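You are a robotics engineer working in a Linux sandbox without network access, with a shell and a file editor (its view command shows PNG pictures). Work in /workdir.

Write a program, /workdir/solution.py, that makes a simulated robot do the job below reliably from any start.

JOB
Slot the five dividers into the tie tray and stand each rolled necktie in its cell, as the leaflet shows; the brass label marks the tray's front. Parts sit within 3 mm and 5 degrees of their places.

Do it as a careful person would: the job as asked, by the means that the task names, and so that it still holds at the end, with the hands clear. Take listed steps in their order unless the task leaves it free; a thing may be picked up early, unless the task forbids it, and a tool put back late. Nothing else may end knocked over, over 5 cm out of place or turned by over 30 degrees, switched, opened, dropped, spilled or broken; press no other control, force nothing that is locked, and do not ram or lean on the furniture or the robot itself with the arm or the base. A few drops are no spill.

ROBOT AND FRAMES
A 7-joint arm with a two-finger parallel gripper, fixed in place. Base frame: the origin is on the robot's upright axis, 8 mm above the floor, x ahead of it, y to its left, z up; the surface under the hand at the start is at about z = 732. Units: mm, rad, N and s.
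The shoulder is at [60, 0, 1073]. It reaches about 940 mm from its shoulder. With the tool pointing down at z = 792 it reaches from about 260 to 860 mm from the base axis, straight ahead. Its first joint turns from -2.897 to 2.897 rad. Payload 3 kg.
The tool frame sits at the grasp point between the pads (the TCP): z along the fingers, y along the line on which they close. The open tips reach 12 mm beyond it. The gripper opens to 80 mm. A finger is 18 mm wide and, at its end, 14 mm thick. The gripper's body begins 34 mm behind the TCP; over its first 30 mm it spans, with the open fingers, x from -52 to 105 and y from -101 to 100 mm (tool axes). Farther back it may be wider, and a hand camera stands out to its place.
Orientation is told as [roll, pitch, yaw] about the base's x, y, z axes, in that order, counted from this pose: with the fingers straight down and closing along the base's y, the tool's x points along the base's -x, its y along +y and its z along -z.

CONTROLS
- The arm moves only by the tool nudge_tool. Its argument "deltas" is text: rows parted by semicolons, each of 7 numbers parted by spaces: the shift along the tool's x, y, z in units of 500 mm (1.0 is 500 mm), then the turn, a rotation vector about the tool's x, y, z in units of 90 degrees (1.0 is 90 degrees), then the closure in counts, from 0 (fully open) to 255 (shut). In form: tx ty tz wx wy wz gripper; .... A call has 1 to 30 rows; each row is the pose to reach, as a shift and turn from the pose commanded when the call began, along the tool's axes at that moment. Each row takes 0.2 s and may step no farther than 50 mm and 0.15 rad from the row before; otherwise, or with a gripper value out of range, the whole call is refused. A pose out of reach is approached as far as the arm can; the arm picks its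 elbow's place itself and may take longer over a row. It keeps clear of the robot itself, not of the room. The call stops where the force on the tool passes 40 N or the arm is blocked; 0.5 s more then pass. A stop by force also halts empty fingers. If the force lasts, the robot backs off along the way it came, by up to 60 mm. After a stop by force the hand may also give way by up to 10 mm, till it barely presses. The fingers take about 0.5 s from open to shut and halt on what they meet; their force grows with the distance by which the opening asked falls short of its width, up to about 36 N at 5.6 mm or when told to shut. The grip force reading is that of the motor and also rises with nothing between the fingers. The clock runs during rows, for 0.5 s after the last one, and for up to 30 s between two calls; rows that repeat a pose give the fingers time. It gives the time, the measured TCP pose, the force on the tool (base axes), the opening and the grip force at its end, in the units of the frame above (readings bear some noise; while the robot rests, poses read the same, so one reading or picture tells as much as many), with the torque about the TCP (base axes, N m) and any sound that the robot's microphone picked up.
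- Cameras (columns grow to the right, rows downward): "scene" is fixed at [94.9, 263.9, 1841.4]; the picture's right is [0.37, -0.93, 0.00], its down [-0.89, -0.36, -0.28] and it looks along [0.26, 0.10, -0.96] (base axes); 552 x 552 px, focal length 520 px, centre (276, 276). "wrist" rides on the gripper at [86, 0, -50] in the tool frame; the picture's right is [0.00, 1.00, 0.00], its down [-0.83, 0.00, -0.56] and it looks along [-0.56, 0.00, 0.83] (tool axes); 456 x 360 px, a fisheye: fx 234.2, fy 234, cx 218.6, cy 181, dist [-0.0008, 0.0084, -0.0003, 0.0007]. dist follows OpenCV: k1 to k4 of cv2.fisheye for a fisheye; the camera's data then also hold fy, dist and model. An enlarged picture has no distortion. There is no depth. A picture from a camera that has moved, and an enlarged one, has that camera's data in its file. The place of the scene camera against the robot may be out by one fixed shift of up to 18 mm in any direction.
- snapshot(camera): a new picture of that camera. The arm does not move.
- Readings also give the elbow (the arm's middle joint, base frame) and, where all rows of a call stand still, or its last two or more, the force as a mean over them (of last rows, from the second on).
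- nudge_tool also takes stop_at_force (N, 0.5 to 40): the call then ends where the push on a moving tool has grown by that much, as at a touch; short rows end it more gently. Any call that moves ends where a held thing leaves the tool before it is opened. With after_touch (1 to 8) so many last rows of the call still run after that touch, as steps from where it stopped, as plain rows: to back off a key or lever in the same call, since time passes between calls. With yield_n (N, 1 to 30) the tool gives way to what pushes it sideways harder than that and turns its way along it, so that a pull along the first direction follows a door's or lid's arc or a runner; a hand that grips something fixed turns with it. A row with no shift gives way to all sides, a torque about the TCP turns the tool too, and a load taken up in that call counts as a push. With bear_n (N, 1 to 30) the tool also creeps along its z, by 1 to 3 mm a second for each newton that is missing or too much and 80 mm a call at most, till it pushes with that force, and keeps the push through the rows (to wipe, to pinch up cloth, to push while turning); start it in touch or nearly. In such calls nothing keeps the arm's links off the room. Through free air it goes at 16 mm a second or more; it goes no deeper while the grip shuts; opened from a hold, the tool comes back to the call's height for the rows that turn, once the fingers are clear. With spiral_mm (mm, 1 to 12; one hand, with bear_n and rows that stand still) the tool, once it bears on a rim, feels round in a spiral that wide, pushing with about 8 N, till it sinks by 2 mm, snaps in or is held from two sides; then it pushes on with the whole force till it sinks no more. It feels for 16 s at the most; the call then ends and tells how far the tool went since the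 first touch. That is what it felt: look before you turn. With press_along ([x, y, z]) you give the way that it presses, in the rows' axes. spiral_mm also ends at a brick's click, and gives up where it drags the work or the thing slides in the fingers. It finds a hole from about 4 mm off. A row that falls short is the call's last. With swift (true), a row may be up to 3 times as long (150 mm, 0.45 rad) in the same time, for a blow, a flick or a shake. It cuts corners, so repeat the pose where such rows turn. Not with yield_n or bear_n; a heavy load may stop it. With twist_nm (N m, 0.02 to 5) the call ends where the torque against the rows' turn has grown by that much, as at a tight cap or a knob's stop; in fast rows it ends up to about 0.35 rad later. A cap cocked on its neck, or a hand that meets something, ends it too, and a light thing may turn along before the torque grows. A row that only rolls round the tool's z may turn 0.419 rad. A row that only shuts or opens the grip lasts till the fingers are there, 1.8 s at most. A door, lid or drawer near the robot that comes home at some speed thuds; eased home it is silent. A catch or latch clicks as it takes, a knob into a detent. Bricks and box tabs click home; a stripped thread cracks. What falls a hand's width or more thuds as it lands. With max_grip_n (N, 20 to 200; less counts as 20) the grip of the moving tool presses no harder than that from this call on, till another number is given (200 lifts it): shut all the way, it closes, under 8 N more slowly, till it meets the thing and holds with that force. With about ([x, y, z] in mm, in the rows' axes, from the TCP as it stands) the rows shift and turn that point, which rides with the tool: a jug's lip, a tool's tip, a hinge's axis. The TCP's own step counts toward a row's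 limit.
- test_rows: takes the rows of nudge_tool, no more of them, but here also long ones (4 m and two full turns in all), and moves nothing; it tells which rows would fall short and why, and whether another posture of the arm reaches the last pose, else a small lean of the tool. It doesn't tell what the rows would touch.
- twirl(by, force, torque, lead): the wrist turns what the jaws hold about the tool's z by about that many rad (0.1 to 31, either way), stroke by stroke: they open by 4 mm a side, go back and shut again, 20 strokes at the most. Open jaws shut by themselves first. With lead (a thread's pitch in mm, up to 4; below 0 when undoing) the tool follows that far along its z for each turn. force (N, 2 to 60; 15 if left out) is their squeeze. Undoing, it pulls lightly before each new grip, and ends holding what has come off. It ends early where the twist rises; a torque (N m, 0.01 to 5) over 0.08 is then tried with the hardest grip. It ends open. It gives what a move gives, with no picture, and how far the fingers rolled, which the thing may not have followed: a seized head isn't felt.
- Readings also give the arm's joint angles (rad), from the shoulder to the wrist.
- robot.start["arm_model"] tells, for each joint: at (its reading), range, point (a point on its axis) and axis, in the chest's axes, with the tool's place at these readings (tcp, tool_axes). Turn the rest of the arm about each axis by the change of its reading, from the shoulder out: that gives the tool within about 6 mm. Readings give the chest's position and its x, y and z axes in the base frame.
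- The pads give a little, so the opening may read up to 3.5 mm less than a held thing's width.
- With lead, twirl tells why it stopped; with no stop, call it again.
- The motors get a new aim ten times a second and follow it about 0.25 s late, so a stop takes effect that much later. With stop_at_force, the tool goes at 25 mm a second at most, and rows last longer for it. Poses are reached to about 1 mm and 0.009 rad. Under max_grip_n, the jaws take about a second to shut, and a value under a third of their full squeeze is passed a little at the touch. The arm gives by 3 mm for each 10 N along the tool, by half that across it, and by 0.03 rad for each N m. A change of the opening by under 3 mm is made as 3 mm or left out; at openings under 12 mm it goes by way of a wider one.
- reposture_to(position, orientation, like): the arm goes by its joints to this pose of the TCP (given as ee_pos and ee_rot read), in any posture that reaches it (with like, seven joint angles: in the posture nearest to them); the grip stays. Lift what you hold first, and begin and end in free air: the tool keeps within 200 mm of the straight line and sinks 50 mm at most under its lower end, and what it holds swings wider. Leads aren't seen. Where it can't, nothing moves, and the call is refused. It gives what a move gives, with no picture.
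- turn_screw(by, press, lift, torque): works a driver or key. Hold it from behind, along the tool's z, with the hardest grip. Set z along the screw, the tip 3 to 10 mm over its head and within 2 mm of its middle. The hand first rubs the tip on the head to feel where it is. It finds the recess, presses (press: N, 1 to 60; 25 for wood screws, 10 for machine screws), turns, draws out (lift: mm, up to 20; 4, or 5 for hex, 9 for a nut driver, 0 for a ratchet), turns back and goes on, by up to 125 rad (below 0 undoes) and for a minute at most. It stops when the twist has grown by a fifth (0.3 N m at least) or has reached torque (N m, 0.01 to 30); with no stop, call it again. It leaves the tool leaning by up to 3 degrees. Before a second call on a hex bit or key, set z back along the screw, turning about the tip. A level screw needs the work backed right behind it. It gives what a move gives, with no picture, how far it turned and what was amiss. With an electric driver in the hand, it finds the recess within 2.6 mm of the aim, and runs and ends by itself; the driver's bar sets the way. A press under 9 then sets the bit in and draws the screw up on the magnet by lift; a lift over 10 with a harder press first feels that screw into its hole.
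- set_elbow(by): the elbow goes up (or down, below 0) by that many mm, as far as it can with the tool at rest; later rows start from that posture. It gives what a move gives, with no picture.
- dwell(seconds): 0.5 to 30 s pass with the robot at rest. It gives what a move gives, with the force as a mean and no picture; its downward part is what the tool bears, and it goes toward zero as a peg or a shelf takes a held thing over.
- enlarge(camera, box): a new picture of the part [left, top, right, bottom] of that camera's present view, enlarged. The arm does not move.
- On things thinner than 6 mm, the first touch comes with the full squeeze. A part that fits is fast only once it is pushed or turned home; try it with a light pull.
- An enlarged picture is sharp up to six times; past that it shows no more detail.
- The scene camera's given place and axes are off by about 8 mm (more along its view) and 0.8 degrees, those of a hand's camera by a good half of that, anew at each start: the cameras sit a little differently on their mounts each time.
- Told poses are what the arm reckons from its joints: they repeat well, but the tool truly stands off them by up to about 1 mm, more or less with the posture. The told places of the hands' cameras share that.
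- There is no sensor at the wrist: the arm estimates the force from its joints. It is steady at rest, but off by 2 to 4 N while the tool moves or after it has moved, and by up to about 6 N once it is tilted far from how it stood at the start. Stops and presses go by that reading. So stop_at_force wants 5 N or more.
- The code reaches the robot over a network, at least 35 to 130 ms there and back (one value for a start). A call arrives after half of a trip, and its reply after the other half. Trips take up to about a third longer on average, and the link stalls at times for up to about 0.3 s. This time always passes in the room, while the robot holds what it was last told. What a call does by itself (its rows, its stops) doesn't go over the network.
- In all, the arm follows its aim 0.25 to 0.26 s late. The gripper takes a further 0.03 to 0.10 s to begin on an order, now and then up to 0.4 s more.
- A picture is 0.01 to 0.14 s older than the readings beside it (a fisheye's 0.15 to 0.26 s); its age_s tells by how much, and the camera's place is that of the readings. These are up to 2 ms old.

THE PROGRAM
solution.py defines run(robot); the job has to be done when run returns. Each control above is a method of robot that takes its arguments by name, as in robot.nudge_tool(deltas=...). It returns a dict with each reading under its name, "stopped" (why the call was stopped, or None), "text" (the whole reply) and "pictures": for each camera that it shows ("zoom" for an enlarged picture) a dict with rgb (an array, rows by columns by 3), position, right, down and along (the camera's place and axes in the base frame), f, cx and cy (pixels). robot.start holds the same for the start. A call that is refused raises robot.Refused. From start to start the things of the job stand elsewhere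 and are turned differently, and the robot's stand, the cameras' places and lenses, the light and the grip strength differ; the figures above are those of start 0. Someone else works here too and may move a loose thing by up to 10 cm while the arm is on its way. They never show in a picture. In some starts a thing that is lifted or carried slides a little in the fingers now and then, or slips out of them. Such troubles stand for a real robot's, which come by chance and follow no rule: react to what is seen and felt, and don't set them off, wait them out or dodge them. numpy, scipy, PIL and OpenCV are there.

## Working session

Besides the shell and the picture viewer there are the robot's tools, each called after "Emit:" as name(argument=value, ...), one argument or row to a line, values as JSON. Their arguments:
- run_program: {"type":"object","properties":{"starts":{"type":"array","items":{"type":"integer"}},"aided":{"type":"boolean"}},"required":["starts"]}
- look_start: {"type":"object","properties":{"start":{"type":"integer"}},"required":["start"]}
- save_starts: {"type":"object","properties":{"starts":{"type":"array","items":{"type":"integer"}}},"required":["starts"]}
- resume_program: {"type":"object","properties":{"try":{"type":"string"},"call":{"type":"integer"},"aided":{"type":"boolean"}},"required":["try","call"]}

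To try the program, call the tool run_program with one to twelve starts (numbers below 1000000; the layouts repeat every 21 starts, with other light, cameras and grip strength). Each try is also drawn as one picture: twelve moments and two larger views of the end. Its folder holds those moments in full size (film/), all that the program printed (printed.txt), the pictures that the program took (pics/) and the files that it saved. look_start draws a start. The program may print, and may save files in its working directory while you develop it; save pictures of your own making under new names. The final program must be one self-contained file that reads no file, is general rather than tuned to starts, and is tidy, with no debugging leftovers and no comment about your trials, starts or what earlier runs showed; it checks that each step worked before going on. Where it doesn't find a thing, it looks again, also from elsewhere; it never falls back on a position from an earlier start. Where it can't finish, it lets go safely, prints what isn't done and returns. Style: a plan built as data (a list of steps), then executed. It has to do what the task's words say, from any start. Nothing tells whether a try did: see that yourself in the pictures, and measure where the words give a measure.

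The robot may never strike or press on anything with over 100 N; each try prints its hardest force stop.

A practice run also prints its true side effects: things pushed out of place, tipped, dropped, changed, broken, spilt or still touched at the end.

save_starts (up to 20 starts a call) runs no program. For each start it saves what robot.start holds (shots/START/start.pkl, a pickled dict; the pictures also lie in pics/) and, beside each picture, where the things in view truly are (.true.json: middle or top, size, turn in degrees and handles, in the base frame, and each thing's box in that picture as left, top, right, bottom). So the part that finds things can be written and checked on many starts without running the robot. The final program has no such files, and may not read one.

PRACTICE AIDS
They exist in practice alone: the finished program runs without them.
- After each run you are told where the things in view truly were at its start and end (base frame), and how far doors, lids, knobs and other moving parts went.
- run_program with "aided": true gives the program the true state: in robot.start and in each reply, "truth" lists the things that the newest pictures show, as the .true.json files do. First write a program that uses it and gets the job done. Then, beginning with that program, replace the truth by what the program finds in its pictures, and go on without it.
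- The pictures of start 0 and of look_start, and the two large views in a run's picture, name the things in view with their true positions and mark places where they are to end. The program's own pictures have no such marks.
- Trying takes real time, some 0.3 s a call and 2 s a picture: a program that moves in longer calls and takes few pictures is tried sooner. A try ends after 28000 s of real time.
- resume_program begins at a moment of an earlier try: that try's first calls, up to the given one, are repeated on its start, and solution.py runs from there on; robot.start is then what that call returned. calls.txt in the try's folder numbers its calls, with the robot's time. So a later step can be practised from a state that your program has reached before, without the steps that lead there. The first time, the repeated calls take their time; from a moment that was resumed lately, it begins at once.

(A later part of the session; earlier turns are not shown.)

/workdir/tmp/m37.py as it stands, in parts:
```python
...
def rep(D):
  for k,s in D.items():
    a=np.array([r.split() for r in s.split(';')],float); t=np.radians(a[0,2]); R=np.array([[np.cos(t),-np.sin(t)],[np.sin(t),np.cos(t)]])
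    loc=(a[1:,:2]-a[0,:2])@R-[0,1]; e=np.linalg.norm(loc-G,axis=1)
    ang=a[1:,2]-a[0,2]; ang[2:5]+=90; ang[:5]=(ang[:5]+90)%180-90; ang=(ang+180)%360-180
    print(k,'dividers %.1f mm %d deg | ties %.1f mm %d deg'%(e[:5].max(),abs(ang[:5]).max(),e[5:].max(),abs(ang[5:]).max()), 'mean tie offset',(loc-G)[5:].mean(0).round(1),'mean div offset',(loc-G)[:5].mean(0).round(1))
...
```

View /workdir/runs/037_start408/film.png

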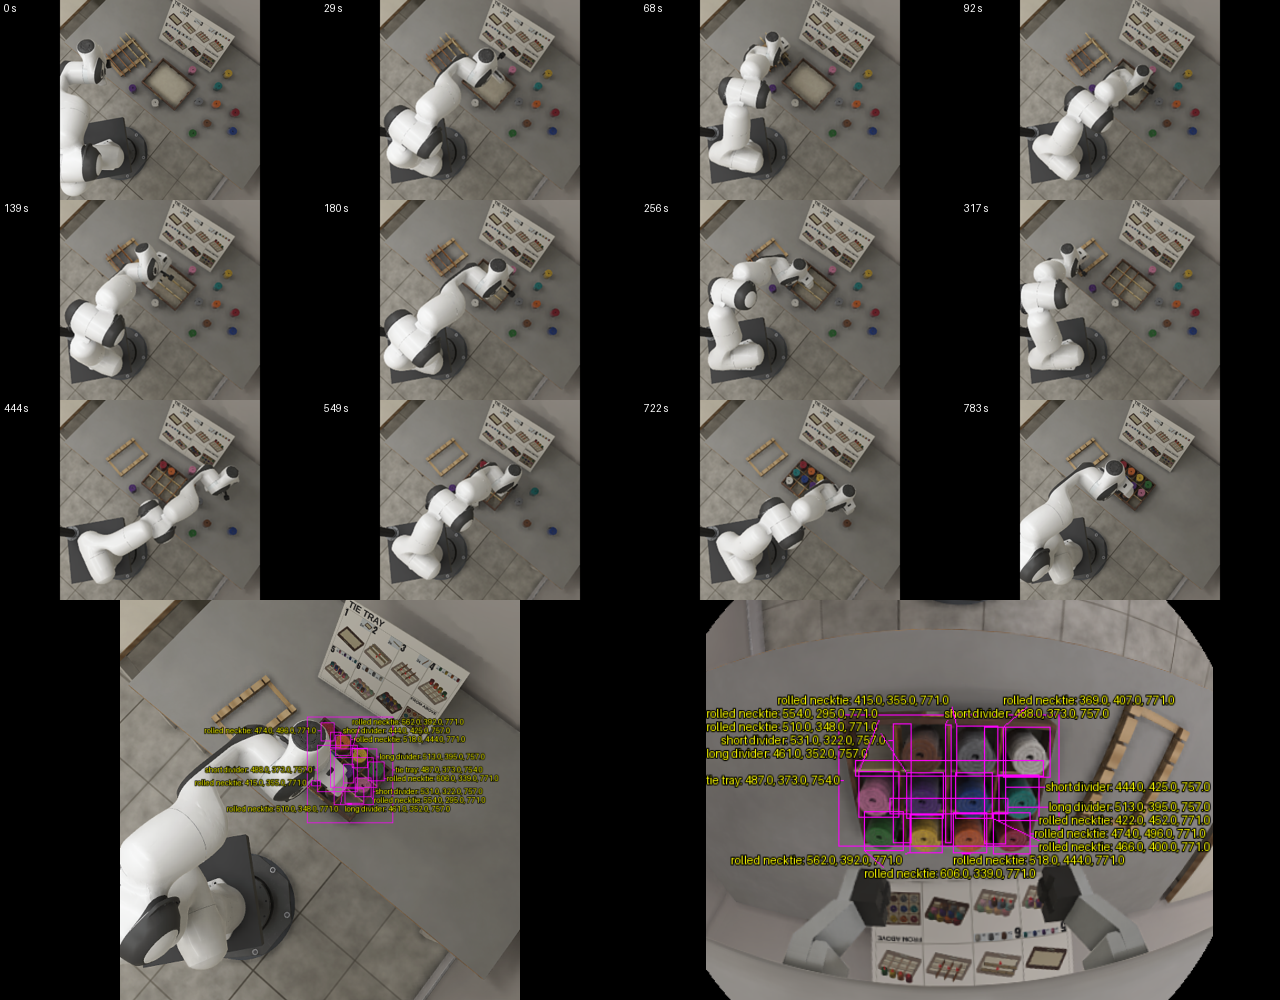

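```bash
cd /workdir; cat > tmp/m38.py <<'EOF'
import glob,cv2,numpy as np,sys
ims=[]
for r in sorted(glob.glob('runs/%s_*'%sys.argv[1])):
    fs=sorted(glob.glob(r+'/pics/*_zoom.png'),key=lambda f:int(f.split('/')[-1].split('_')[0]))
    a=cv2.resize(cv2.imread(fs[-12]),(380,380),interpolation=cv2.INTER_AREA); b=cv2.resize(cv2.imread(fs[-1]),(110,110),interpolation=cv2.INTER_AREA)
    a[-110:,-110:]=b; cv2.putText(a,r[-3:],(5,22),0,.8,(0,255,255),2); ims.append(a)
while len(ims)%4: ims.append(0*ims[0])
cv2.imwrite('tmp/ends_%s.png'%sys.argv[1],np.vstack([np.hstack(ims[i:i+4]) for i in range(0,len(ims),4)]))
EOF
python3 tmp/m38.py 037
```

```text
(no output)
```

View /workdir/tmp/ends_037.png

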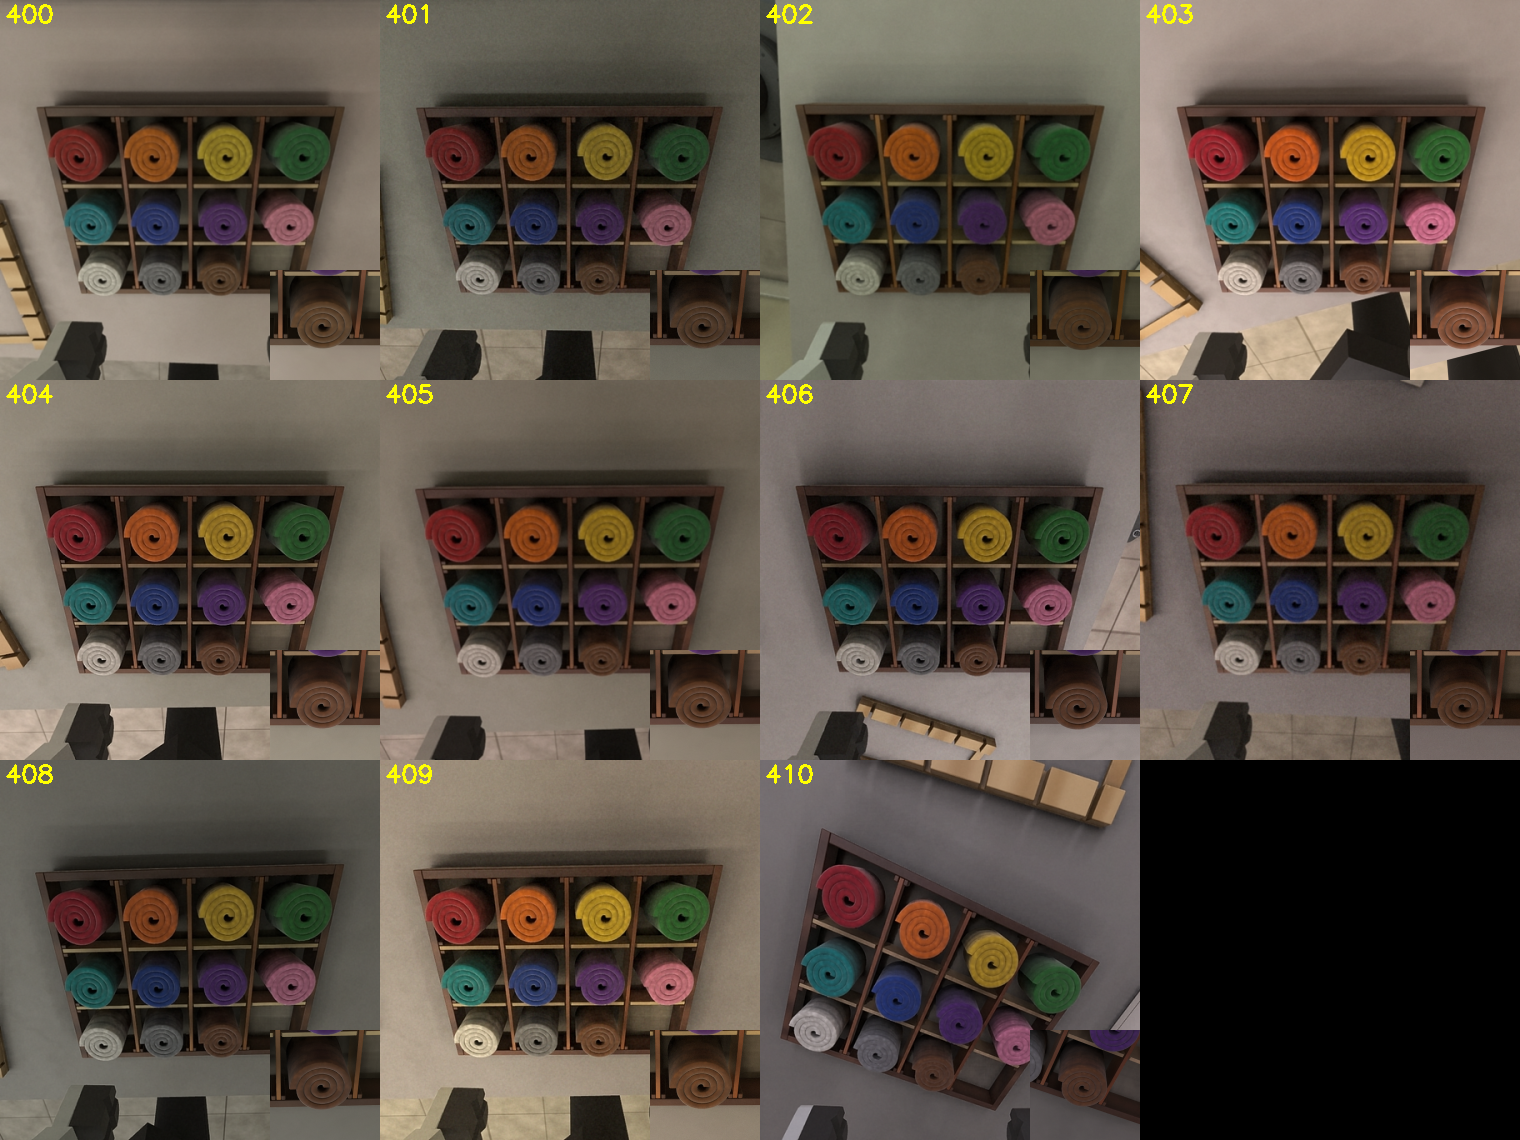

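Emit:
run_program(
  starts=[411,412,413,414,415,416,417,418,419,420],
)

```text
start 411: the program ran to its end; ended at 917 s after 696 calls; force stops 0; side effects: none; picture: runs/038_start411/film.png
truly, at the start (base frame, mm): tie tray middle [362.0, 569.0, 769.0], turned 140.0 degrees; long divider middle [119.0, 762.0, 772.0], turned -56.0 degrees; long divider middle [159.0, 789.0, 772.0], turned -56.0 degrees; short divider middle [1.0, 681.0, 772.0], turned -56.0 degrees; short divider middle [40.0, 708.0, 772.0], turned -56.0 degrees; short divider middle [80.0, 735.0, 772.0], turned -56.0 degrees; rolled necktie middle [348.0, 331.0, 780.0], turned -96.0 degrees; rolled necktie middle [734.0, 268.0, 780.0], turned 55.0 degrees; rolled necktie middle [646.0, 517.0, 780.0], turned -2.0 degrees; rolled necktie middle [593.0, 342.0, 780.0], turned -69.0 degrees; rolled necktie middle [474.0, 219.0, 780.0], turned -117.0 degrees; rolled necktie middle [665.0, 95.0, 780.0], turned 156.0 degrees; rolled necktie middle [561.0, 263.0, 780.0], turned 67.0 degrees; rolled necktie middle [477.0, 359.0, 780.0], turned -32.0 degrees; rolled necktie middle [541.0, 433.0, 780.0], turned -150.0 degrees; rolled necktie middle [786.0, 491.0, 780.0], turned 153.0 degrees
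truly, at the end (base frame, mm): tie tray middle [363.0, 558.0, 769.0], turned 140.0 degrees; long divider middle [341.0, 531.0, 772.0], turned -40.0 degrees; long divider middle [385.0, 583.0, 772.0], turned -40.0 degrees; short divider middle [310.0, 601.0, 772.0], turned -130.0 degrees; short divider middle [362.0, 557.0, 772.0], turned -130.0 degrees; short divider middle [415.0, 514.0, 772.0], turned -130.0 degrees; rolled necktie middle [398.0, 440.0, 786.0], turned 140.0 degrees; rolled necktie middle [346.0, 483.0, 786.0], turned 139.0 degrees; rolled necktie middle [293.0, 527.0, 786.0], turned 140.0 degrees; rolled necktie middle [240.0, 571.0, 786.0], turned 140.0 degrees; rolled necktie middle [443.0, 493.0, 786.0], turned 140.0 degrees; rolled necktie middle [390.0, 535.0, 786.0], turned 141.0 degrees; rolled necktie middle [337.0, 579.0, 786.0], turned 139.0 degrees; rolled necktie middle [284.0, 622.0, 786.0], turned 139.0 degrees; rolled necktie middle [486.0, 544.0, 786.0], turned 141.0 degrees; rolled necktie middle [432.0, 588.0, 786.0], turned 139.0 degrees
slot in the front long divider: the front long divider has slipped out of the fingers
stand the pink tie in its cell: the pink tie has slipped out of the fingers
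Done.

start 412: the program ran to its end; ended at 760 s after 546 calls; force stops 0; side effects: none; picture: runs/038_start412/film.png
truly, at the start (base frame, mm): tie tray middle [487.0, 437.0, 763.0], turned -50.0 degrees; long divider middle [383.0, 750.0, 766.0], turned -62.0 degrees; long divider middle [425.0, 772.0, 766.0], turned -62.0 degrees; short divider middle [255.0, 683.0, 766.0], turned -62.0 degrees; short divider middle [298.0, 706.0, 766.0], turned -62.0 degrees; short divider middle [340.0, 728.0, 766.0], turned -62.0 degrees; rolled necktie middle [786.0, 123.0, 774.0], turned 64.0 degrees; rolled necktie middle [541.0, 235.0, 774.0], turned 22.0 degrees; rolled necktie middle [671.0, 266.0, 774.0], turned -157.0 degrees; rolled necktie middle [379.0, 301.0, 774.0], turned -49.0 degrees; rolled necktie middle [801.0, 1.0, 774.0], turned -87.0 degrees; rolled necktie middle [781.0, 353.0, 774.0], turned 124.0 degrees; rolled necktie middle [642.0, 173.0, 774.0], turned 129.0 degrees; rolled necktie middle [657.0, 503.0, 774.0], turned 115.0 degrees; rolled necktie middle [734.0, 189.0, 774.0], turned 96.0 degrees; rolled necktie middle [668.0, 80.0, 774.0], turned 92.0 degrees
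truly, at the end (base frame, mm): tie tray middle [487.0, 432.0, 763.0], turned -50.0 degrees; long divider middle [514.0, 454.0, 766.0], turned -50.0 degrees; long divider middle [462.0, 411.0, 766.0], turned -50.0 degrees; short divider middle [532.0, 380.0, 766.0], turned -140.0 degrees; short divider middle [488.0, 432.0, 766.0], turned -140.0 degrees; short divider middle [444.0, 485.0, 766.0], turned -140.0 degrees; rolled necktie middle [476.0, 554.0, 780.0], turned -50.0 degrees; rolled necktie middle [519.0, 503.0, 780.0], turned -50.0 degrees; rolled necktie middle [563.0, 451.0, 780.0], turned -49.0 degrees; rolled necktie middle [607.0, 397.0, 780.0], turned -50.0 degrees; rolled necktie middle [423.0, 512.0, 780.0], turned -49.0 degrees; rolled necktie middle [466.0, 459.0, 780.0], turned -50.0 degrees; rolled necktie middle [509.0, 407.0, 780.0], turned -50.0 degrees; rolled necktie middle [553.0, 354.0, 780.0], turned -50.0 degrees; rolled necktie middle [370.0, 467.0, 780.0], turned -51.0 degrees; rolled necktie middle [414.0, 415.0, 780.0], turned -50.0 degrees
Done.

start 413: the program ran to its end; ended at 817 s after 593 calls; force stops 0; side effects: none; picture: runs/038_start413/film.png
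truly, at the start (base frame, mm): tie tray middle [521.0, 351.0, 759.0], turned -50.0 degrees; long divider middle [324.0, 654.0, 762.0], turned -40.0 degrees; long divider middle [354.0, 691.0, 762.0], turned -40.0 degrees; short divider middle [231.0, 544.0, 762.0], turned -40.0 degrees; short divider middle [262.0, 581.0, 762.0], turned -40.0 degrees; short divider middle [293.0, 618.0, 762.0], turned -40.0 degrees; rolled necktie middle [786.0, 223.0, 770.0], turned -176.0 degrees; rolled necktie middle [771.0, 1.0, 770.0], turned -91.0 degrees; rolled necktie middle [636.0, 184.0, 770.0], turned -156.0 degrees; rolled necktie middle [453.0, 182.0, 770.0], turned 146.0 degrees; rolled necktie middle [636.0, 59.0, 770.0], turned 139.0 degrees; rolled necktie middle [883.0, 97.0, 770.0], turned 31.0 degrees; rolled necktie middle [581.0, 124.0, 770.0], turned 162.0 degrees; rolled necktie middle [945.0, 229.0, 770.0], turned 51.0 degrees; rolled necktie middle [663.0, -26.0, 770.0], turned -127.0 degrees; rolled necktie middle [683.0, 439.0, 770.0], turned -53.0 degrees
truly, at the end (base frame, mm): tie tray middle [516.0, 349.0, 759.0], turned -51.0 degrees; long divider middle [543.0, 371.0, 762.0], turned -51.0 degrees; long divider middle [490.0, 329.0, 762.0], turned -51.0 degrees; short divider middle [560.0, 297.0, 762.0], turned -141.0 degrees; short divider middle [517.0, 349.0, 762.0], turned -141.0 degrees; short divider middle [474.0, 403.0, 762.0], turned -141.0 degrees; rolled necktie middle [505.0, 472.0, 776.0], turned -50.0 degrees; rolled necktie middle [550.0, 419.0, 776.0], turned -51.0 degrees; rolled necktie middle [591.0, 367.0, 776.0], turned -50.0 degrees; rolled necktie middle [632.0, 314.0, 776.0], turned -51.0 degrees; rolled necktie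 middle [451.0, 429.0, 776.0], turned -51.0 degrees; rolled necktie middle [496.0, 377.0, 776.0], turned -52.0 degrees; rolled necktie middle [538.0, 324.0, 776.0], turned -49.0 degrees; rolled necktie middle [581.0, 270.0, 776.0], turned -51.0 degrees; rolled necktie middle [401.0, 388.0, 776.0], turned -50.0 degrees; rolled necktie middle [443.0, 334.0, 776.0], turned -51.0 degrees
stand the orange tie in its cell: the orange tie has slipped out of the fingers
stand the brown tie in its cell: the brown tie has slipped out of the fingers
Done.

start 414: the program ran to its end; ended at 661 s after 521 calls; force stops 0; side effects: none; picture: runs/038_start414/film.png
truly, at the start (base frame, mm): tie tray middle [313.0, 538.0, 751.0], turned -51.0 degrees; long divider middle [124.0, 794.0, 754.0], turned -48.0 degrees; long divider middle [160.0, 826.0, 754.0], turned -48.0 degrees; short divider middle [16.0, 698.0, 754.0], turned -48.0 degrees; short divider middle [52.0, 730.0, 754.0], turned -48.0 degrees; short divider middle [88.0, 762.0, 754.0], turned -48.0 degrees; rolled necktie middle [778.0, 348.0, 762.0], turned -3.0 degrees; rolled necktie middle [415.0, 228.0, 762.0], turned -127.0 degrees; rolled necktie middle [648.0, 396.0, 762.0], turned -34.0 degrees; rolled necktie middle [514.0, 431.0, 762.0], turned -152.0 degrees; rolled necktie middle [443.0, 313.0, 762.0], turned -58.0 degrees; rolled necktie middle [731.0, 197.0, 762.0], turned 91.0 degrees; rolled necktie middle [314.0, 288.0, 762.0], turned -35.0 degrees; rolled necktie middle [583.0, 491.0, 762.0], turned 174.0 degrees; rolled necktie middle [526.0, 167.0, 762.0], turned -162.0 degrees; rolled necktie middle [253.0, 343.0, 762.0], turned -125.0 degrees
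truly, at the end (base frame, mm): tie tray middle [310.0, 528.0, 751.0], turned -51.0 degrees; long divider middle [337.0, 550.0, 754.0], turned -51.0 degrees; long divider middle [284.0, 507.0, 754.0], turned -51.0 degrees; short divider middle [353.0, 476.0, 754.0], turned -141.0 degrees; short divider middle [311.0, 529.0, 754.0], turned -141.0 degrees; short divider middle [268.0, 582.0, 754.0], turned -141.0 degrees; rolled necktie middle [300.0, 651.0, 768.0], turned -50.0 degrees; rolled necktie middle [343.0, 599.0, 768.0], turned -50.0 degrees; rolled necktie middle [387.0, 545.0, 768.0], turned -51.0 degrees; rolled necktie middle [428.0, 493.0, 768.0], turned -50.0 degrees; rolled necktie middle [247.0, 610.0, 768.0], turned -51.0 degrees; rolled necktie middle [289.0, 556.0, 768.0], turned -51.0 degrees; rolled necktie middle [332.0, 503.0, 768.0], turned -51.0 degrees; rolled necktie middle [375.0, 449.0, 768.0], turned -51.0 degrees; rolled necktie middle [194.0, 567.0, 768.0], turned -51.0 degrees; rolled necktie middle [237.0, 513.0, 768.0], turned -50.0 degrees
Done.

start 415: the program ran to its end; ended at 918 s after 690 calls; force stops 0; side effects: none; picture: runs/038_start415/film.png
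truly, at the start (base frame, mm): tie tray middle [504.0, 352.0, 759.0], turned -85.0 degrees; long divider middle [592.0, 673.0, 762.0], turned -103.0 degrees; long divider middle [639.0, 662.0, 762.0], turned -103.0 degrees; short divider middle [452.0, 706.0, 762.0], turned -103.0 degrees; short divider middle [499.0, 695.0, 762.0], turned -103.0 degrees; short divider middle [545.0, 684.0, 762.0], turned -103.0 degrees; rolled necktie middle [631.0, 67.0, 770.0], turned 55.0 degrees; rolled necktie middle [445.0, -121.0, 770.0], turned 83.0 degrees; rolled necktie middle [660.0, 356.0, 770.0], turned -7.0 degrees; rolled necktie middle [594.0, 160.0, 770.0], turned 65.0 degrees; rolled necktie middle [385.0, 134.0, 770.0], turned -102.0 degrees; rolled necktie middle [635.0, -97.0, 770.0], turned -83.0 degrees; rolled necktie middle [464.0, 143.0, 770.0], turned -80.0 degrees; rolled necktie middle [679.0, 245.0, 770.0], turned -112.0 degrees; rolled necktie middle [525.0, -9.0, 770.0], turned 154.0 degrees; rolled necktie middle [849.0, 78.0, 770.0], turned -156.0 degrees
truly, at the end (base frame, mm): tie tray middle [496.0, 350.0, 759.0], turned -86.0 degrees; long divider middle [531.0, 353.0, 762.0], turned -86.0 degrees; long divider middle [463.0, 348.0, 762.0], turned -86.0 degrees; short divider middle [502.0, 283.0, 762.0], turned -176.0 degrees; short divider middle [497.0, 350.0, 762.0], turned -176.0 degrees; short divider middle [492.0, 418.0, 762.0], turned -176.0 degrees; rolled necktie middle [557.0, 457.0, 776.0], turned -86.0 degrees; rolled necktie middle [561.0, 390.0, 776.0], turned -85.0 degrees; rolled necktie middle [568.0, 321.0, 776.0], turned -87.0 degrees; rolled necktie middle [573.0, 254.0, 776.0], turned -86.0 degrees; rolled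 necktie middle [491.0, 452.0, 776.0], turned -84.0 degrees; rolled necktie middle [495.0, 386.0, 776.0], turned -86.0 degrees; rolled necktie middle [500.0, 318.0, 776.0], turned -86.0 degrees; rolled necktie middle [505.0, 249.0, 776.0], turned -84.0 degrees; rolled necktie middle [422.0, 448.0, 776.0], turned -85.0 degrees; rolled necktie middle [427.0, 380.0, 776.0], turned -85.0 degrees
slot in the right short divider: the right short divider does not sit in its slots
Done.

start 416: the program ran to its end; ended at 631 s after 487 calls; force stops 0; side effects: none; picture: runs/038_start416/film.png
truly, at the start (base frame, mm): tie tray middle [420.0, 483.0, 766.0], turned 49.0 degrees; long divider middle [170.0, 710.0, 769.0], turned -53.0 degrees; long divider middle [208.0, 739.0, 769.0], turned -53.0 degrees; short divider middle [55.0, 623.0, 769.0], turned -53.0 degrees; short divider middle [93.0, 652.0, 769.0], turned -53.0 degrees; short divider middle [131.0, 681.0, 769.0], turned -53.0 degrees; rolled necktie middle [571.0, 62.0, 777.0], turned 14.0 degrees; rolled necktie middle [673.0, -10.0, 777.0], turned 2.0 degrees; rolled necktie middle [650.0, 160.0, 777.0], turned 77.0 degrees; rolled necktie middle [407.0, 186.0, 777.0], turned -34.0 degrees; rolled necktie middle [807.0, 249.0, 777.0], turned 72.0 degrees; rolled necktie middle [516.0, 328.0, 777.0], turned -32.0 degrees; rolled necktie middle [520.0, 131.0, 777.0], turned 122.0 degrees; rolled necktie middle [661.0, 396.0, 777.0], turned -38.0 degrees; rolled necktie middle [779.0, 128.0, 777.0], turned -28.0 degrees; rolled necktie middle [644.0, 275.0, 777.0], turned -102.0 degrees
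truly, at the end (base frame, mm): tie tray middle [414.0, 474.0, 766.0], turned 49.0 degrees; long divider middle [388.0, 497.0, 769.0], turned -131.0 degrees; long divider middle [439.0, 452.0, 769.0], turned -131.0 degrees; short divider middle [458.0, 525.0, 769.0], turned -41.0 degrees; short divider middle [414.0, 475.0, 769.0], turned -41.0 degrees; short divider middle [369.0, 424.0, 769.0], turned -41.0 degrees; rolled necktie middle [295.0, 443.0, 783.0], turned 50.0 degrees; rolled necktie middle [341.0, 494.0, 783.0], turned 47.0 degrees; rolled necktie middle [385.0, 545.0, 783.0], turned 47.0 degrees; rolled necktie middle [430.0, 597.0, 783.0], turned 47.0 degrees; rolled necktie middle [347.0, 397.0, 783.0], turned 48.0 degrees; rolled necktie middle [391.0, 450.0, 783.0], turned 49.0 degrees; rolled necktie middle [436.0, 500.0, 783.0], turned 49.0 degrees; rolled necktie middle [480.0, 552.0, 783.0], turned 49.0 degrees; rolled necktie middle [397.0, 354.0, 783.0], turned 49.0 degrees; rolled necktie middle [441.0, 405.0, 783.0], turned 47.0 degrees
stand the yellow tie in its cell: the yellow tie is not between the fingers
Done.

start 417: the program ran to its end; ended at 916 s after 662 calls; force stops 0; side effects: none; picture: runs/038_start417/film.png
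truly, at the start (base frame, mm): tie tray middle [468.0, 471.0, 751.0], turned -52.0 degrees; long divider middle [313.0, 768.0, 754.0], turned -32.0 degrees; long divider middle [339.0, 808.0, 754.0], turned -32.0 degrees; short divider middle [236.0, 646.0, 754.0], turned -32.0 degrees; short divider middle [262.0, 687.0, 754.0], turned -32.0 degrees; short divider middle [287.0, 727.0, 754.0], turned -32.0 degrees; rolled necktie middle [690.0, 238.0, 762.0], turned -49.0 degrees; rolled necktie middle [696.0, 8.0, 762.0], turned 61.0 degrees; rolled necktie middle [852.0, 336.0, 762.0], turned -17.0 degrees; rolled necktie middle [521.0, 150.0, 762.0], turned -118.0 degrees; rolled necktie middle [631.0, 160.0, 762.0], turned -29.0 degrees; rolled necktie middle [894.0, 241.0, 762.0], turned 138.0 degrees; rolled necktie middle [593.0, 79.0, 762.0], turned 99.0 degrees; rolled necktie middle [640.0, 522.0, 762.0], turned -74.0 degrees; rolled necktie middle [362.0, 278.0, 762.0], turned -86.0 degrees; rolled necktie middle [620.0, 313.0, 762.0], turned -143.0 degrees
truly, at the end (base frame, mm): tie tray middle [464.0, 464.0, 751.0], turned -51.0 degrees; long divider middle [491.0, 487.0, 754.0], turned -51.0 degrees; long divider middle [438.0, 444.0, 754.0], turned -51.0 degrees; short divider middle [507.0, 412.0, 754.0], turned -141.0 degrees; short divider middle [465.0, 466.0, 754.0], turned -141.0 degrees; short divider middle [422.0, 518.0, 754.0], turned -141.0 degrees; rolled necktie middle [455.0, 588.0, 768.0], turned -51.0 degrees; rolled necktie middle [497.0, 534.0, 768.0], turned -52.0 degrees; rolled necktie middle [540.0, 481.0, 768.0], turned -51.0 degrees; rolled necktie middle [582.0, 428.0, 768.0], turned -50.0 degrees; rolled necktie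 middle [402.0, 544.0, 768.0], turned -51.0 degrees; rolled necktie middle [442.0, 492.0, 768.0], turned -52.0 degrees; rolled necktie middle [486.0, 438.0, 768.0], turned -51.0 degrees; rolled necktie middle [529.0, 386.0, 768.0], turned -50.0 degrees; rolled necktie middle [348.0, 503.0, 768.0], turned -50.0 degrees; rolled necktie middle [390.0, 449.0, 768.0], turned -52.0 degrees
stand the orange tie in its cell: the orange tie has slipped out of the fingers
Done.

start 418: the program ran to its end; ended at 627 s after 453 calls; force stops 0; side effects: none; picture: runs/038_start418/film.png
truly, at the start (base frame, mm): tie tray middle [419.0, 404.0, 751.0], turned -44.0 degrees; long divider middle [226.0, 688.0, 754.0], turned -35.0 degrees; long divider middle [253.0, 728.0, 754.0], turned -35.0 degrees; short divider middle [144.0, 570.0, 754.0], turned -35.0 degrees; short divider middle [171.0, 609.0, 754.0], turned -35.0 degrees; short divider middle [199.0, 649.0, 754.0], turned -35.0 degrees; rolled necktie middle [667.0, 377.0, 762.0], turned 40.0 degrees; rolled necktie middle [608.0, 36.0, 762.0], turned 6.0 degrees; rolled necktie middle [776.0, 337.0, 762.0], turned 166.0 degrees; rolled necktie middle [452.0, 103.0, 762.0], turned 44.0 degrees; rolled necktie middle [693.0, -98.0, 762.0], turned -23.0 degrees; rolled necktie middle [834.0, 175.0, 762.0], turned -136.0 degrees; rolled necktie middle [660.0, 166.0, 762.0], turned -44.0 degrees; rolled necktie middle [575.0, 183.0, 762.0], turned 46.0 degrees; rolled necktie middle [489.0, 202.0, 762.0], turned -37.0 degrees; rolled necktie middle [742.0, 225.0, 762.0], turned 140.0 degrees
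truly, at the end (base frame, mm): tie tray middle [417.0, 396.0, 751.0], turned -44.0 degrees; long divider middle [441.0, 421.0, 754.0], turned -44.0 degrees; long divider middle [394.0, 372.0, 754.0], turned -44.0 degrees; short divider middle [466.0, 349.0, 754.0], turned -134.0 degrees; short divider middle [418.0, 397.0, 754.0], turned -134.0 degrees; short divider middle [369.0, 444.0, 754.0], turned -134.0 degrees; rolled necktie middle [391.0, 515.0, 768.0], turned -43.0 degrees; rolled necktie middle [441.0, 469.0, 768.0], turned -44.0 degrees; rolled necktie middle [489.0, 423.0, 768.0], turned -43.0 degrees; rolled necktie middle [539.0, 374.0, 768.0], turned -44.0 degrees; rolled necktie middle [344.0, 468.0, 768.0], turned -44.0 degrees; rolled necktie middle [393.0, 421.0, 768.0], turned -43.0 degrees; rolled necktie middle [443.0, 373.0, 768.0], turned -44.0 degrees; rolled necktie middle [492.0, 326.0, 768.0], turned -45.0 degrees; rolled necktie middle [297.0, 418.0, 768.0], turned -44.0 degrees; rolled necktie middle [345.0, 371.0, 768.0], turned -43.0 degrees
Done.

start 419: the program ran to its end; ended at 1073 s after 751 calls; force stops 0; side effects: none; picture: runs/038_start419/film.png
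truly, at the start (base frame, mm): tie tray middle [429.0, 459.0, 766.0], turned -148.0 degrees; long divider middle [302.0, 788.0, 769.0], turned -29.0 degrees; long divider middle [326.0, 830.0, 769.0], turned -29.0 degrees; short divider middle [233.0, 662.0, 769.0], turned -29.0 degrees; short divider middle [256.0, 704.0, 769.0], turned -29.0 degrees; short divider middle [279.0, 746.0, 769.0], turned -29.0 degrees; rolled necktie middle [657.0, 262.0, 777.0], turned 39.0 degrees; rolled necktie middle [646.0, -11.0, 777.0], turned 175.0 degrees; rolled necktie middle [832.0, 438.0, 777.0], turned -7.0 degrees; rolled necktie middle [469.0, 214.0, 777.0], turned 153.0 degrees; rolled necktie middle [594.0, 193.0, 777.0], turned -19.0 degrees; rolled necktie middle [609.0, 94.0, 777.0], turned 98.0 degrees; rolled necktie middle [543.0, 284.0, 777.0], turned -20.0 degrees; rolled necktie middle [712.0, 52.0, 777.0], turned 69.0 degrees; rolled necktie middle [517.0, 136.0, 777.0], turned -27.0 degrees; rolled necktie middle [802.0, 117.0, 777.0], turned -38.0 degrees
truly, at the end (base frame, mm): tie tray middle [425.0, 449.0, 766.0], turned -148.0 degrees; long divider middle [444.0, 420.0, 769.0], turned -148.0 degrees; long divider middle [408.0, 477.0, 769.0], turned -148.0 degrees; short divider middle [369.0, 412.0, 769.0], turned -58.0 degrees; short divider middle [426.0, 448.0, 769.0], turned 122.0 degrees; short divider middle [484.0, 485.0, 769.0], turned -58.0 degrees; rolled necktie middle [548.0, 446.0, 783.0], turned -149.0 degrees; rolled necktie middle [492.0, 410.0, 783.0], turned -146.0 degrees; rolled necktie middle [434.0, 374.0, 783.0], turned -147.0 degrees; rolled necktie middle [376.0, 337.0, 783.0], turned -148.0 degrees; rolled necktie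 middle [513.0, 503.0, 783.0], turned -146.0 degrees; rolled necktie middle [455.0, 467.0, 783.0], turned -148.0 degrees; rolled necktie middle [398.0, 430.0, 783.0], turned -147.0 degrees; rolled necktie middle [340.0, 395.0, 783.0], turned -148.0 degrees; rolled necktie middle [476.0, 561.0, 783.0], turned -147.0 degrees; rolled necktie middle [418.0, 524.0, 783.0], turned -146.0 degrees
slot in the middle short divider: the middle short divider has slipped out of the fingers
Done.

start 420: the program ran to its end; ended at 840 s after 637 calls; force stops 0; side effects: none; picture: runs/038_start420/film.png
truly, at the start (base frame, mm): tie tray middle [449.0, 371.0, 753.0], turned -54.0 degrees; long divider middle [248.0, 684.0, 756.0], turned -39.0 degrees; long divider middle [278.0, 722.0, 756.0], turned -39.0 degrees; short divider middle [158.0, 571.0, 756.0], turned -39.0 degrees; short divider middle [188.0, 609.0, 756.0], turned -39.0 degrees; short divider middle [218.0, 647.0, 756.0], turned -39.0 degrees; rolled necktie middle [671.0, -14.0, 764.0], turned -22.0 degrees; rolled necktie middle [784.0, 22.0, 764.0], turned 18.0 degrees; rolled necktie middle [676.0, 375.0, 764.0], turned 8.0 degrees; rolled necktie middle [327.0, 261.0, 764.0], turned 137.0 degrees; rolled necktie middle [685.0, 191.0, 764.0], turned 21.0 degrees; rolled necktie middle [481.0, 149.0, 764.0], turned 39.0 degrees; rolled necktie middle [581.0, 189.0, 764.0], turned -131.0 degrees; rolled necktie middle [754.0, 277.0, 764.0], turned -137.0 degrees; rolled necktie middle [800.0, 216.0, 764.0], turned -70.0 degrees; rolled necktie middle [539.0, 93.0, 764.0], turned 18.0 degrees
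truly, at the end (base frame, mm): tie tray middle [449.0, 364.0, 753.0], turned -55.0 degrees; long divider middle [478.0, 384.0, 756.0], turned -55.0 degrees; long divider middle [422.0, 345.0, 756.0], turned -55.0 degrees; short divider middle [489.0, 309.0, 756.0], turned -145.0 degrees; short divider middle [450.0, 365.0, 756.0], turned -145.0 degrees; short divider middle [411.0, 421.0, 756.0], turned -145.0 degrees; rolled necktie middle [448.0, 487.0, 770.0], turned -57.0 degrees; rolled necktie middle [487.0, 430.0, 770.0], turned -56.0 degrees; rolled necktie middle [526.0, 376.0, 770.0], turned -55.0 degrees; rolled necktie middle [564.0, 320.0, 770.0], turned -55.0 degrees; rolled necktie middle [392.0, 449.0, 770.0], turned -55.0 degrees; rolled necktie middle [431.0, 393.0, 770.0], turned -55.0 degrees; rolled necktie middle [470.0, 338.0, 770.0], turned -54.0 degrees; rolled necktie middle [509.0, 281.0, 770.0], turned -54.0 degrees; rolled necktie middle [337.0, 409.0, 770.0], turned -54.0 degrees; rolled necktie middle [375.0, 353.0, 770.0], turned -55.0 degrees
slot in the front long divider: the front long divider has slipped out of the fingers
slot in the right short divider: the right short divider has slipped out of the fingers
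stand the yellow tie in its cell: the yellow tie has slipped out of the fingers
Done.
```

```bash
cd /workdir; cat > tmp/m39.py <<'EOF'
import sys; sys.path.insert(0,'/workdir/tmp')
from m37 import *
E={411:"363 558 140;341 531 -40;385 583 -40;310 601 -130;362 557 -130;415 514 -130;398 440 140;346 483 139;293 527 140;240 571 140;443 493 140;390 535 141;337 579 139;284 622 139;486 544 141;432 588 139",
412:"487 432 -50;514 454 -50;462 411 -50;532 380 -140;488 432 -140;444 485 -140;476 554 -50;519 503 -50;563 451 -49;607 397 -50;423 512 -49;466 459 -50;509 407 -50;553 354 -50;370 467 -51;414 415 -50",
413:"516 349 -51;543 371 -51;490 329 -51;560 297 -141;517 349 -141;474 403 -141;505 472 -50;550 419 -51;591 367 -50;632 314 -51;451 429 -51;496 377 -52;538 324 -49;581 270 -51;401 388 -50;443 334 -51",
414:"310 528 -51;337 550 -51;284 507 -51;353 476 -141;311 529 -141;268 582 -141;300 651 -50;343 599 -50;387 545 -51;428 493 -50;247 610 -51;289 556 -51;332 503 -51;375 449 -51;194 567 -51;237 513 -50",
415:"496 350 -86;531 353 -86;463 348 -86;502 283 -176;497 350 -176;492 418 -176;557 457 -86;561 390 -85;568 321 -87;573 254 -86;491 452 -84;495 386 -86;500 318 -86;505 249 -84;422 448 -85;427 380 -85",
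416:"414 474 49;388 497 -131;439 452 -131;458 525 -41;414 475 -41;369 424 -41;295 443 50;341 494 47;385 545 47;430 597 47;347 397 48;391 450 49;436 500 49;480 552 49;397 354 49;441 405 47",
417:"464 464 -51;491 487 -51;438 444 -51;507 412 -141;465 466 -141;422 518 -141;455 588 -51;497 534 -52;540 481 -51;582 428 -50;402 544 -51;442 492 -52;486 438 -51;529 386 -50;348 503 -50;390 449 -52",
418:"417 396 -44;441 421 -44;394 372 -44;466 349 -134;418 397 -134;369 444 -134;391 515 -43;441 469 -44;489 423 -43;539 374 -44;344 468 -44;393 421 -43;443 373 -44;492 326 -45;297 418 -44;345 371 -43",
419:"425 449 -148;444 420 -148;408 477 -148;369 412 -58;426 448 122;484 485 -58;548 446 -149;492 410 -146;434 374 -147;376 337 -148;513 503 -146;455 467 -148;398 430 -147;340 395 -148;476 561 -147;418 524 -146",
420:"449 364 -55;478 384 -55;422 345 -55;489 309 -145;450 365 -145;411 421 -145;448 487 -57;487 430 -56;526 376 -55;564 320 -55;392 449 -55;431 393 -55;470 338 -54;509 281 -54;337 409 -54;375 353 -55"}
rep(E)
EOF
python3 tmp/m39.py; python3 tmp/m38.py 038; cmp solution.py runs/038_start420/solution.py && cmp solution.py runs/037_start400/solution.py && echo same; grep -v Done runs/03[78]_*/printed.txt | cut -c1-150
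```

```text
411 dividers 0.8 mm 0 deg | ties 2.8 mm 1 deg mean tie offset [-0.6 -0.7] mean div offset [-0.2 -0.1]
412 dividers 0.8 mm 0 deg | ties 2.0 mm 1 deg mean tie offset [0.3 0.5] mean div offset [0.3 0. ]
413 dividers 0.8 mm 0 deg | ties 2.3 mm 2 deg mean tie offset [-0.5  0.4] mean div offset [-0.1  0.1]
414 dividers 0.6 mm 0 deg | ties 2.1 mm 1 deg mean tie offset [-0.4  0.9] mean div offset [-0.2 -0. ]
415 dividers 0.8 mm 0 deg | ties 2.0 mm 2 deg mean tie offset [-0.9  0.3] mean div offset [-0.3  0. ]
416 dividers 1.0 mm 0 deg | ties 1.4 mm 2 deg mean tie offset [0.4 0.1] mean div offset [ 0.2 -0.3]
417 dividers 1.4 mm 0 deg | ties 2.0 mm 1 deg mean tie offset [-0.2  0.6] mean div offset [-0.7  0.3]
418 dividers 0.8 mm 0 deg | ties 1.6 mm 1 deg mean tie offset [ 0.1 -0.1] mean div offset [ 0.  -0.2]
419 dividers 1.1 mm 0 deg | ties 2.2 mm 2 deg mean tie offset [-1.1 -0.4] mean div offset [-0.7  0.1]
420 dividers 0.7 mm 0 deg | ties 1.7 mm 2 deg mean tie offset [0.4 0.7] mean div offset [-0.1  0.3]
same
runs/037_start405/printed.txt:stand the teal tie in its cell: the teal tie has slipped out of the fingers
runs/037_start406/printed.txt:stand the grey tie in its cell: the hand was stopped (stopped in row 11: the held thing left the tool; the commanded pos
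runs/037_start407/printed.txt:slot in the front long divider: the rack is not where it was
runs/037_start408/printed.txt:slot in the front long divider: the front long divider does not sit in its slots
runs/037_start409/printed.txt:slot in the back long divider: the back long divider has slid in the fingers
runs/038_start411/printed.txt:slot in the front long divider: the front long divider has slipped out of the fingers
runs/038_start411/printed.txt:stand the pink tie in its cell: the pink tie has slipped out of the fingers
runs/038_start413/printed.txt:stand the orange tie in its cell: the orange tie has slipped out of the fingers
runs/038_start413/printed.txt:stand the brown tie in its cell: the brown tie has slipped out of the fingers
runs/038_start415/printed.txt:slot in the right short divider: the right short divider does not sit in its slots
runs/038_start416/printed.txt:stand the yellow tie in its cell: the yellow tie is not between the fingers
runs/038_start417/printed.txt:stand the orange tie in its cell: the orange tie has slipped out of the fingers
runs/038_start419/printed.txt:slot in the middle short divider: the middle short divider has slipped out of the fingers
runs/038_start420/printed.txt:slot in the front long divider: the front long divider has slipped out of the fingers
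runs/038_start420/printed.txt:slot in the right short divider: the right short divider has slipped out of the fingers
runs/038_start420/printed.txt:stand the yellow tie in its cell: the yellow tie has slipped out of the fingers
```

View /workdir/tmp/ends_038.png

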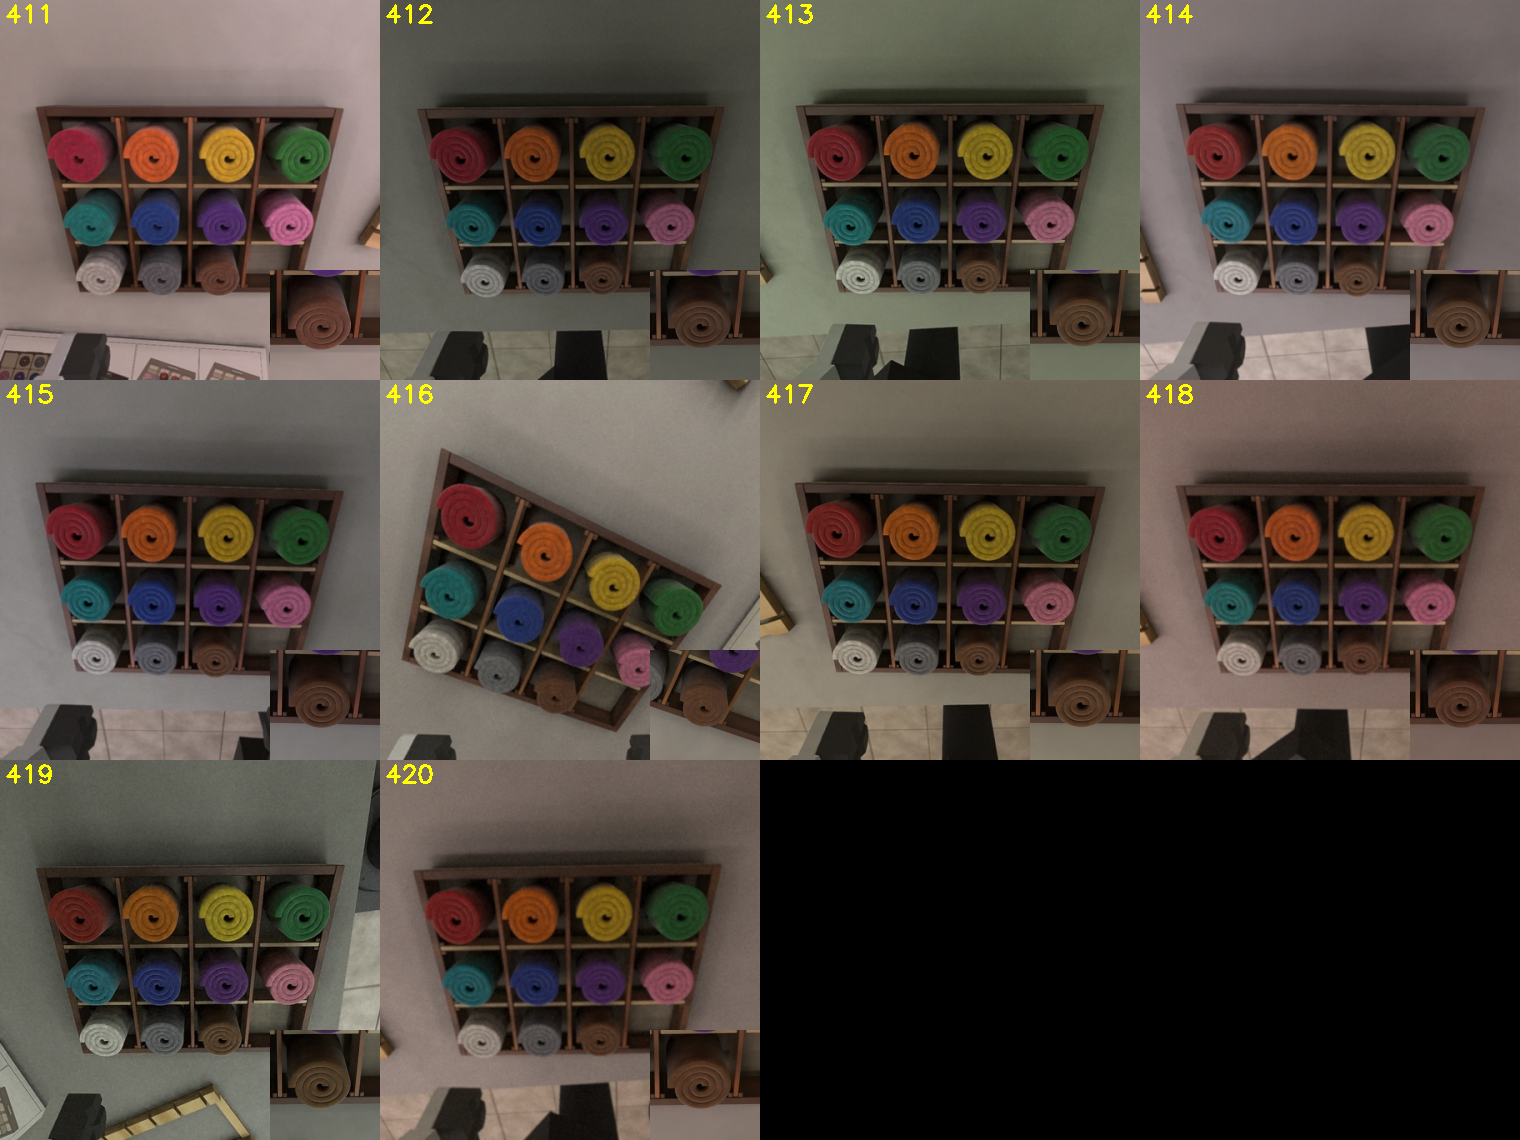

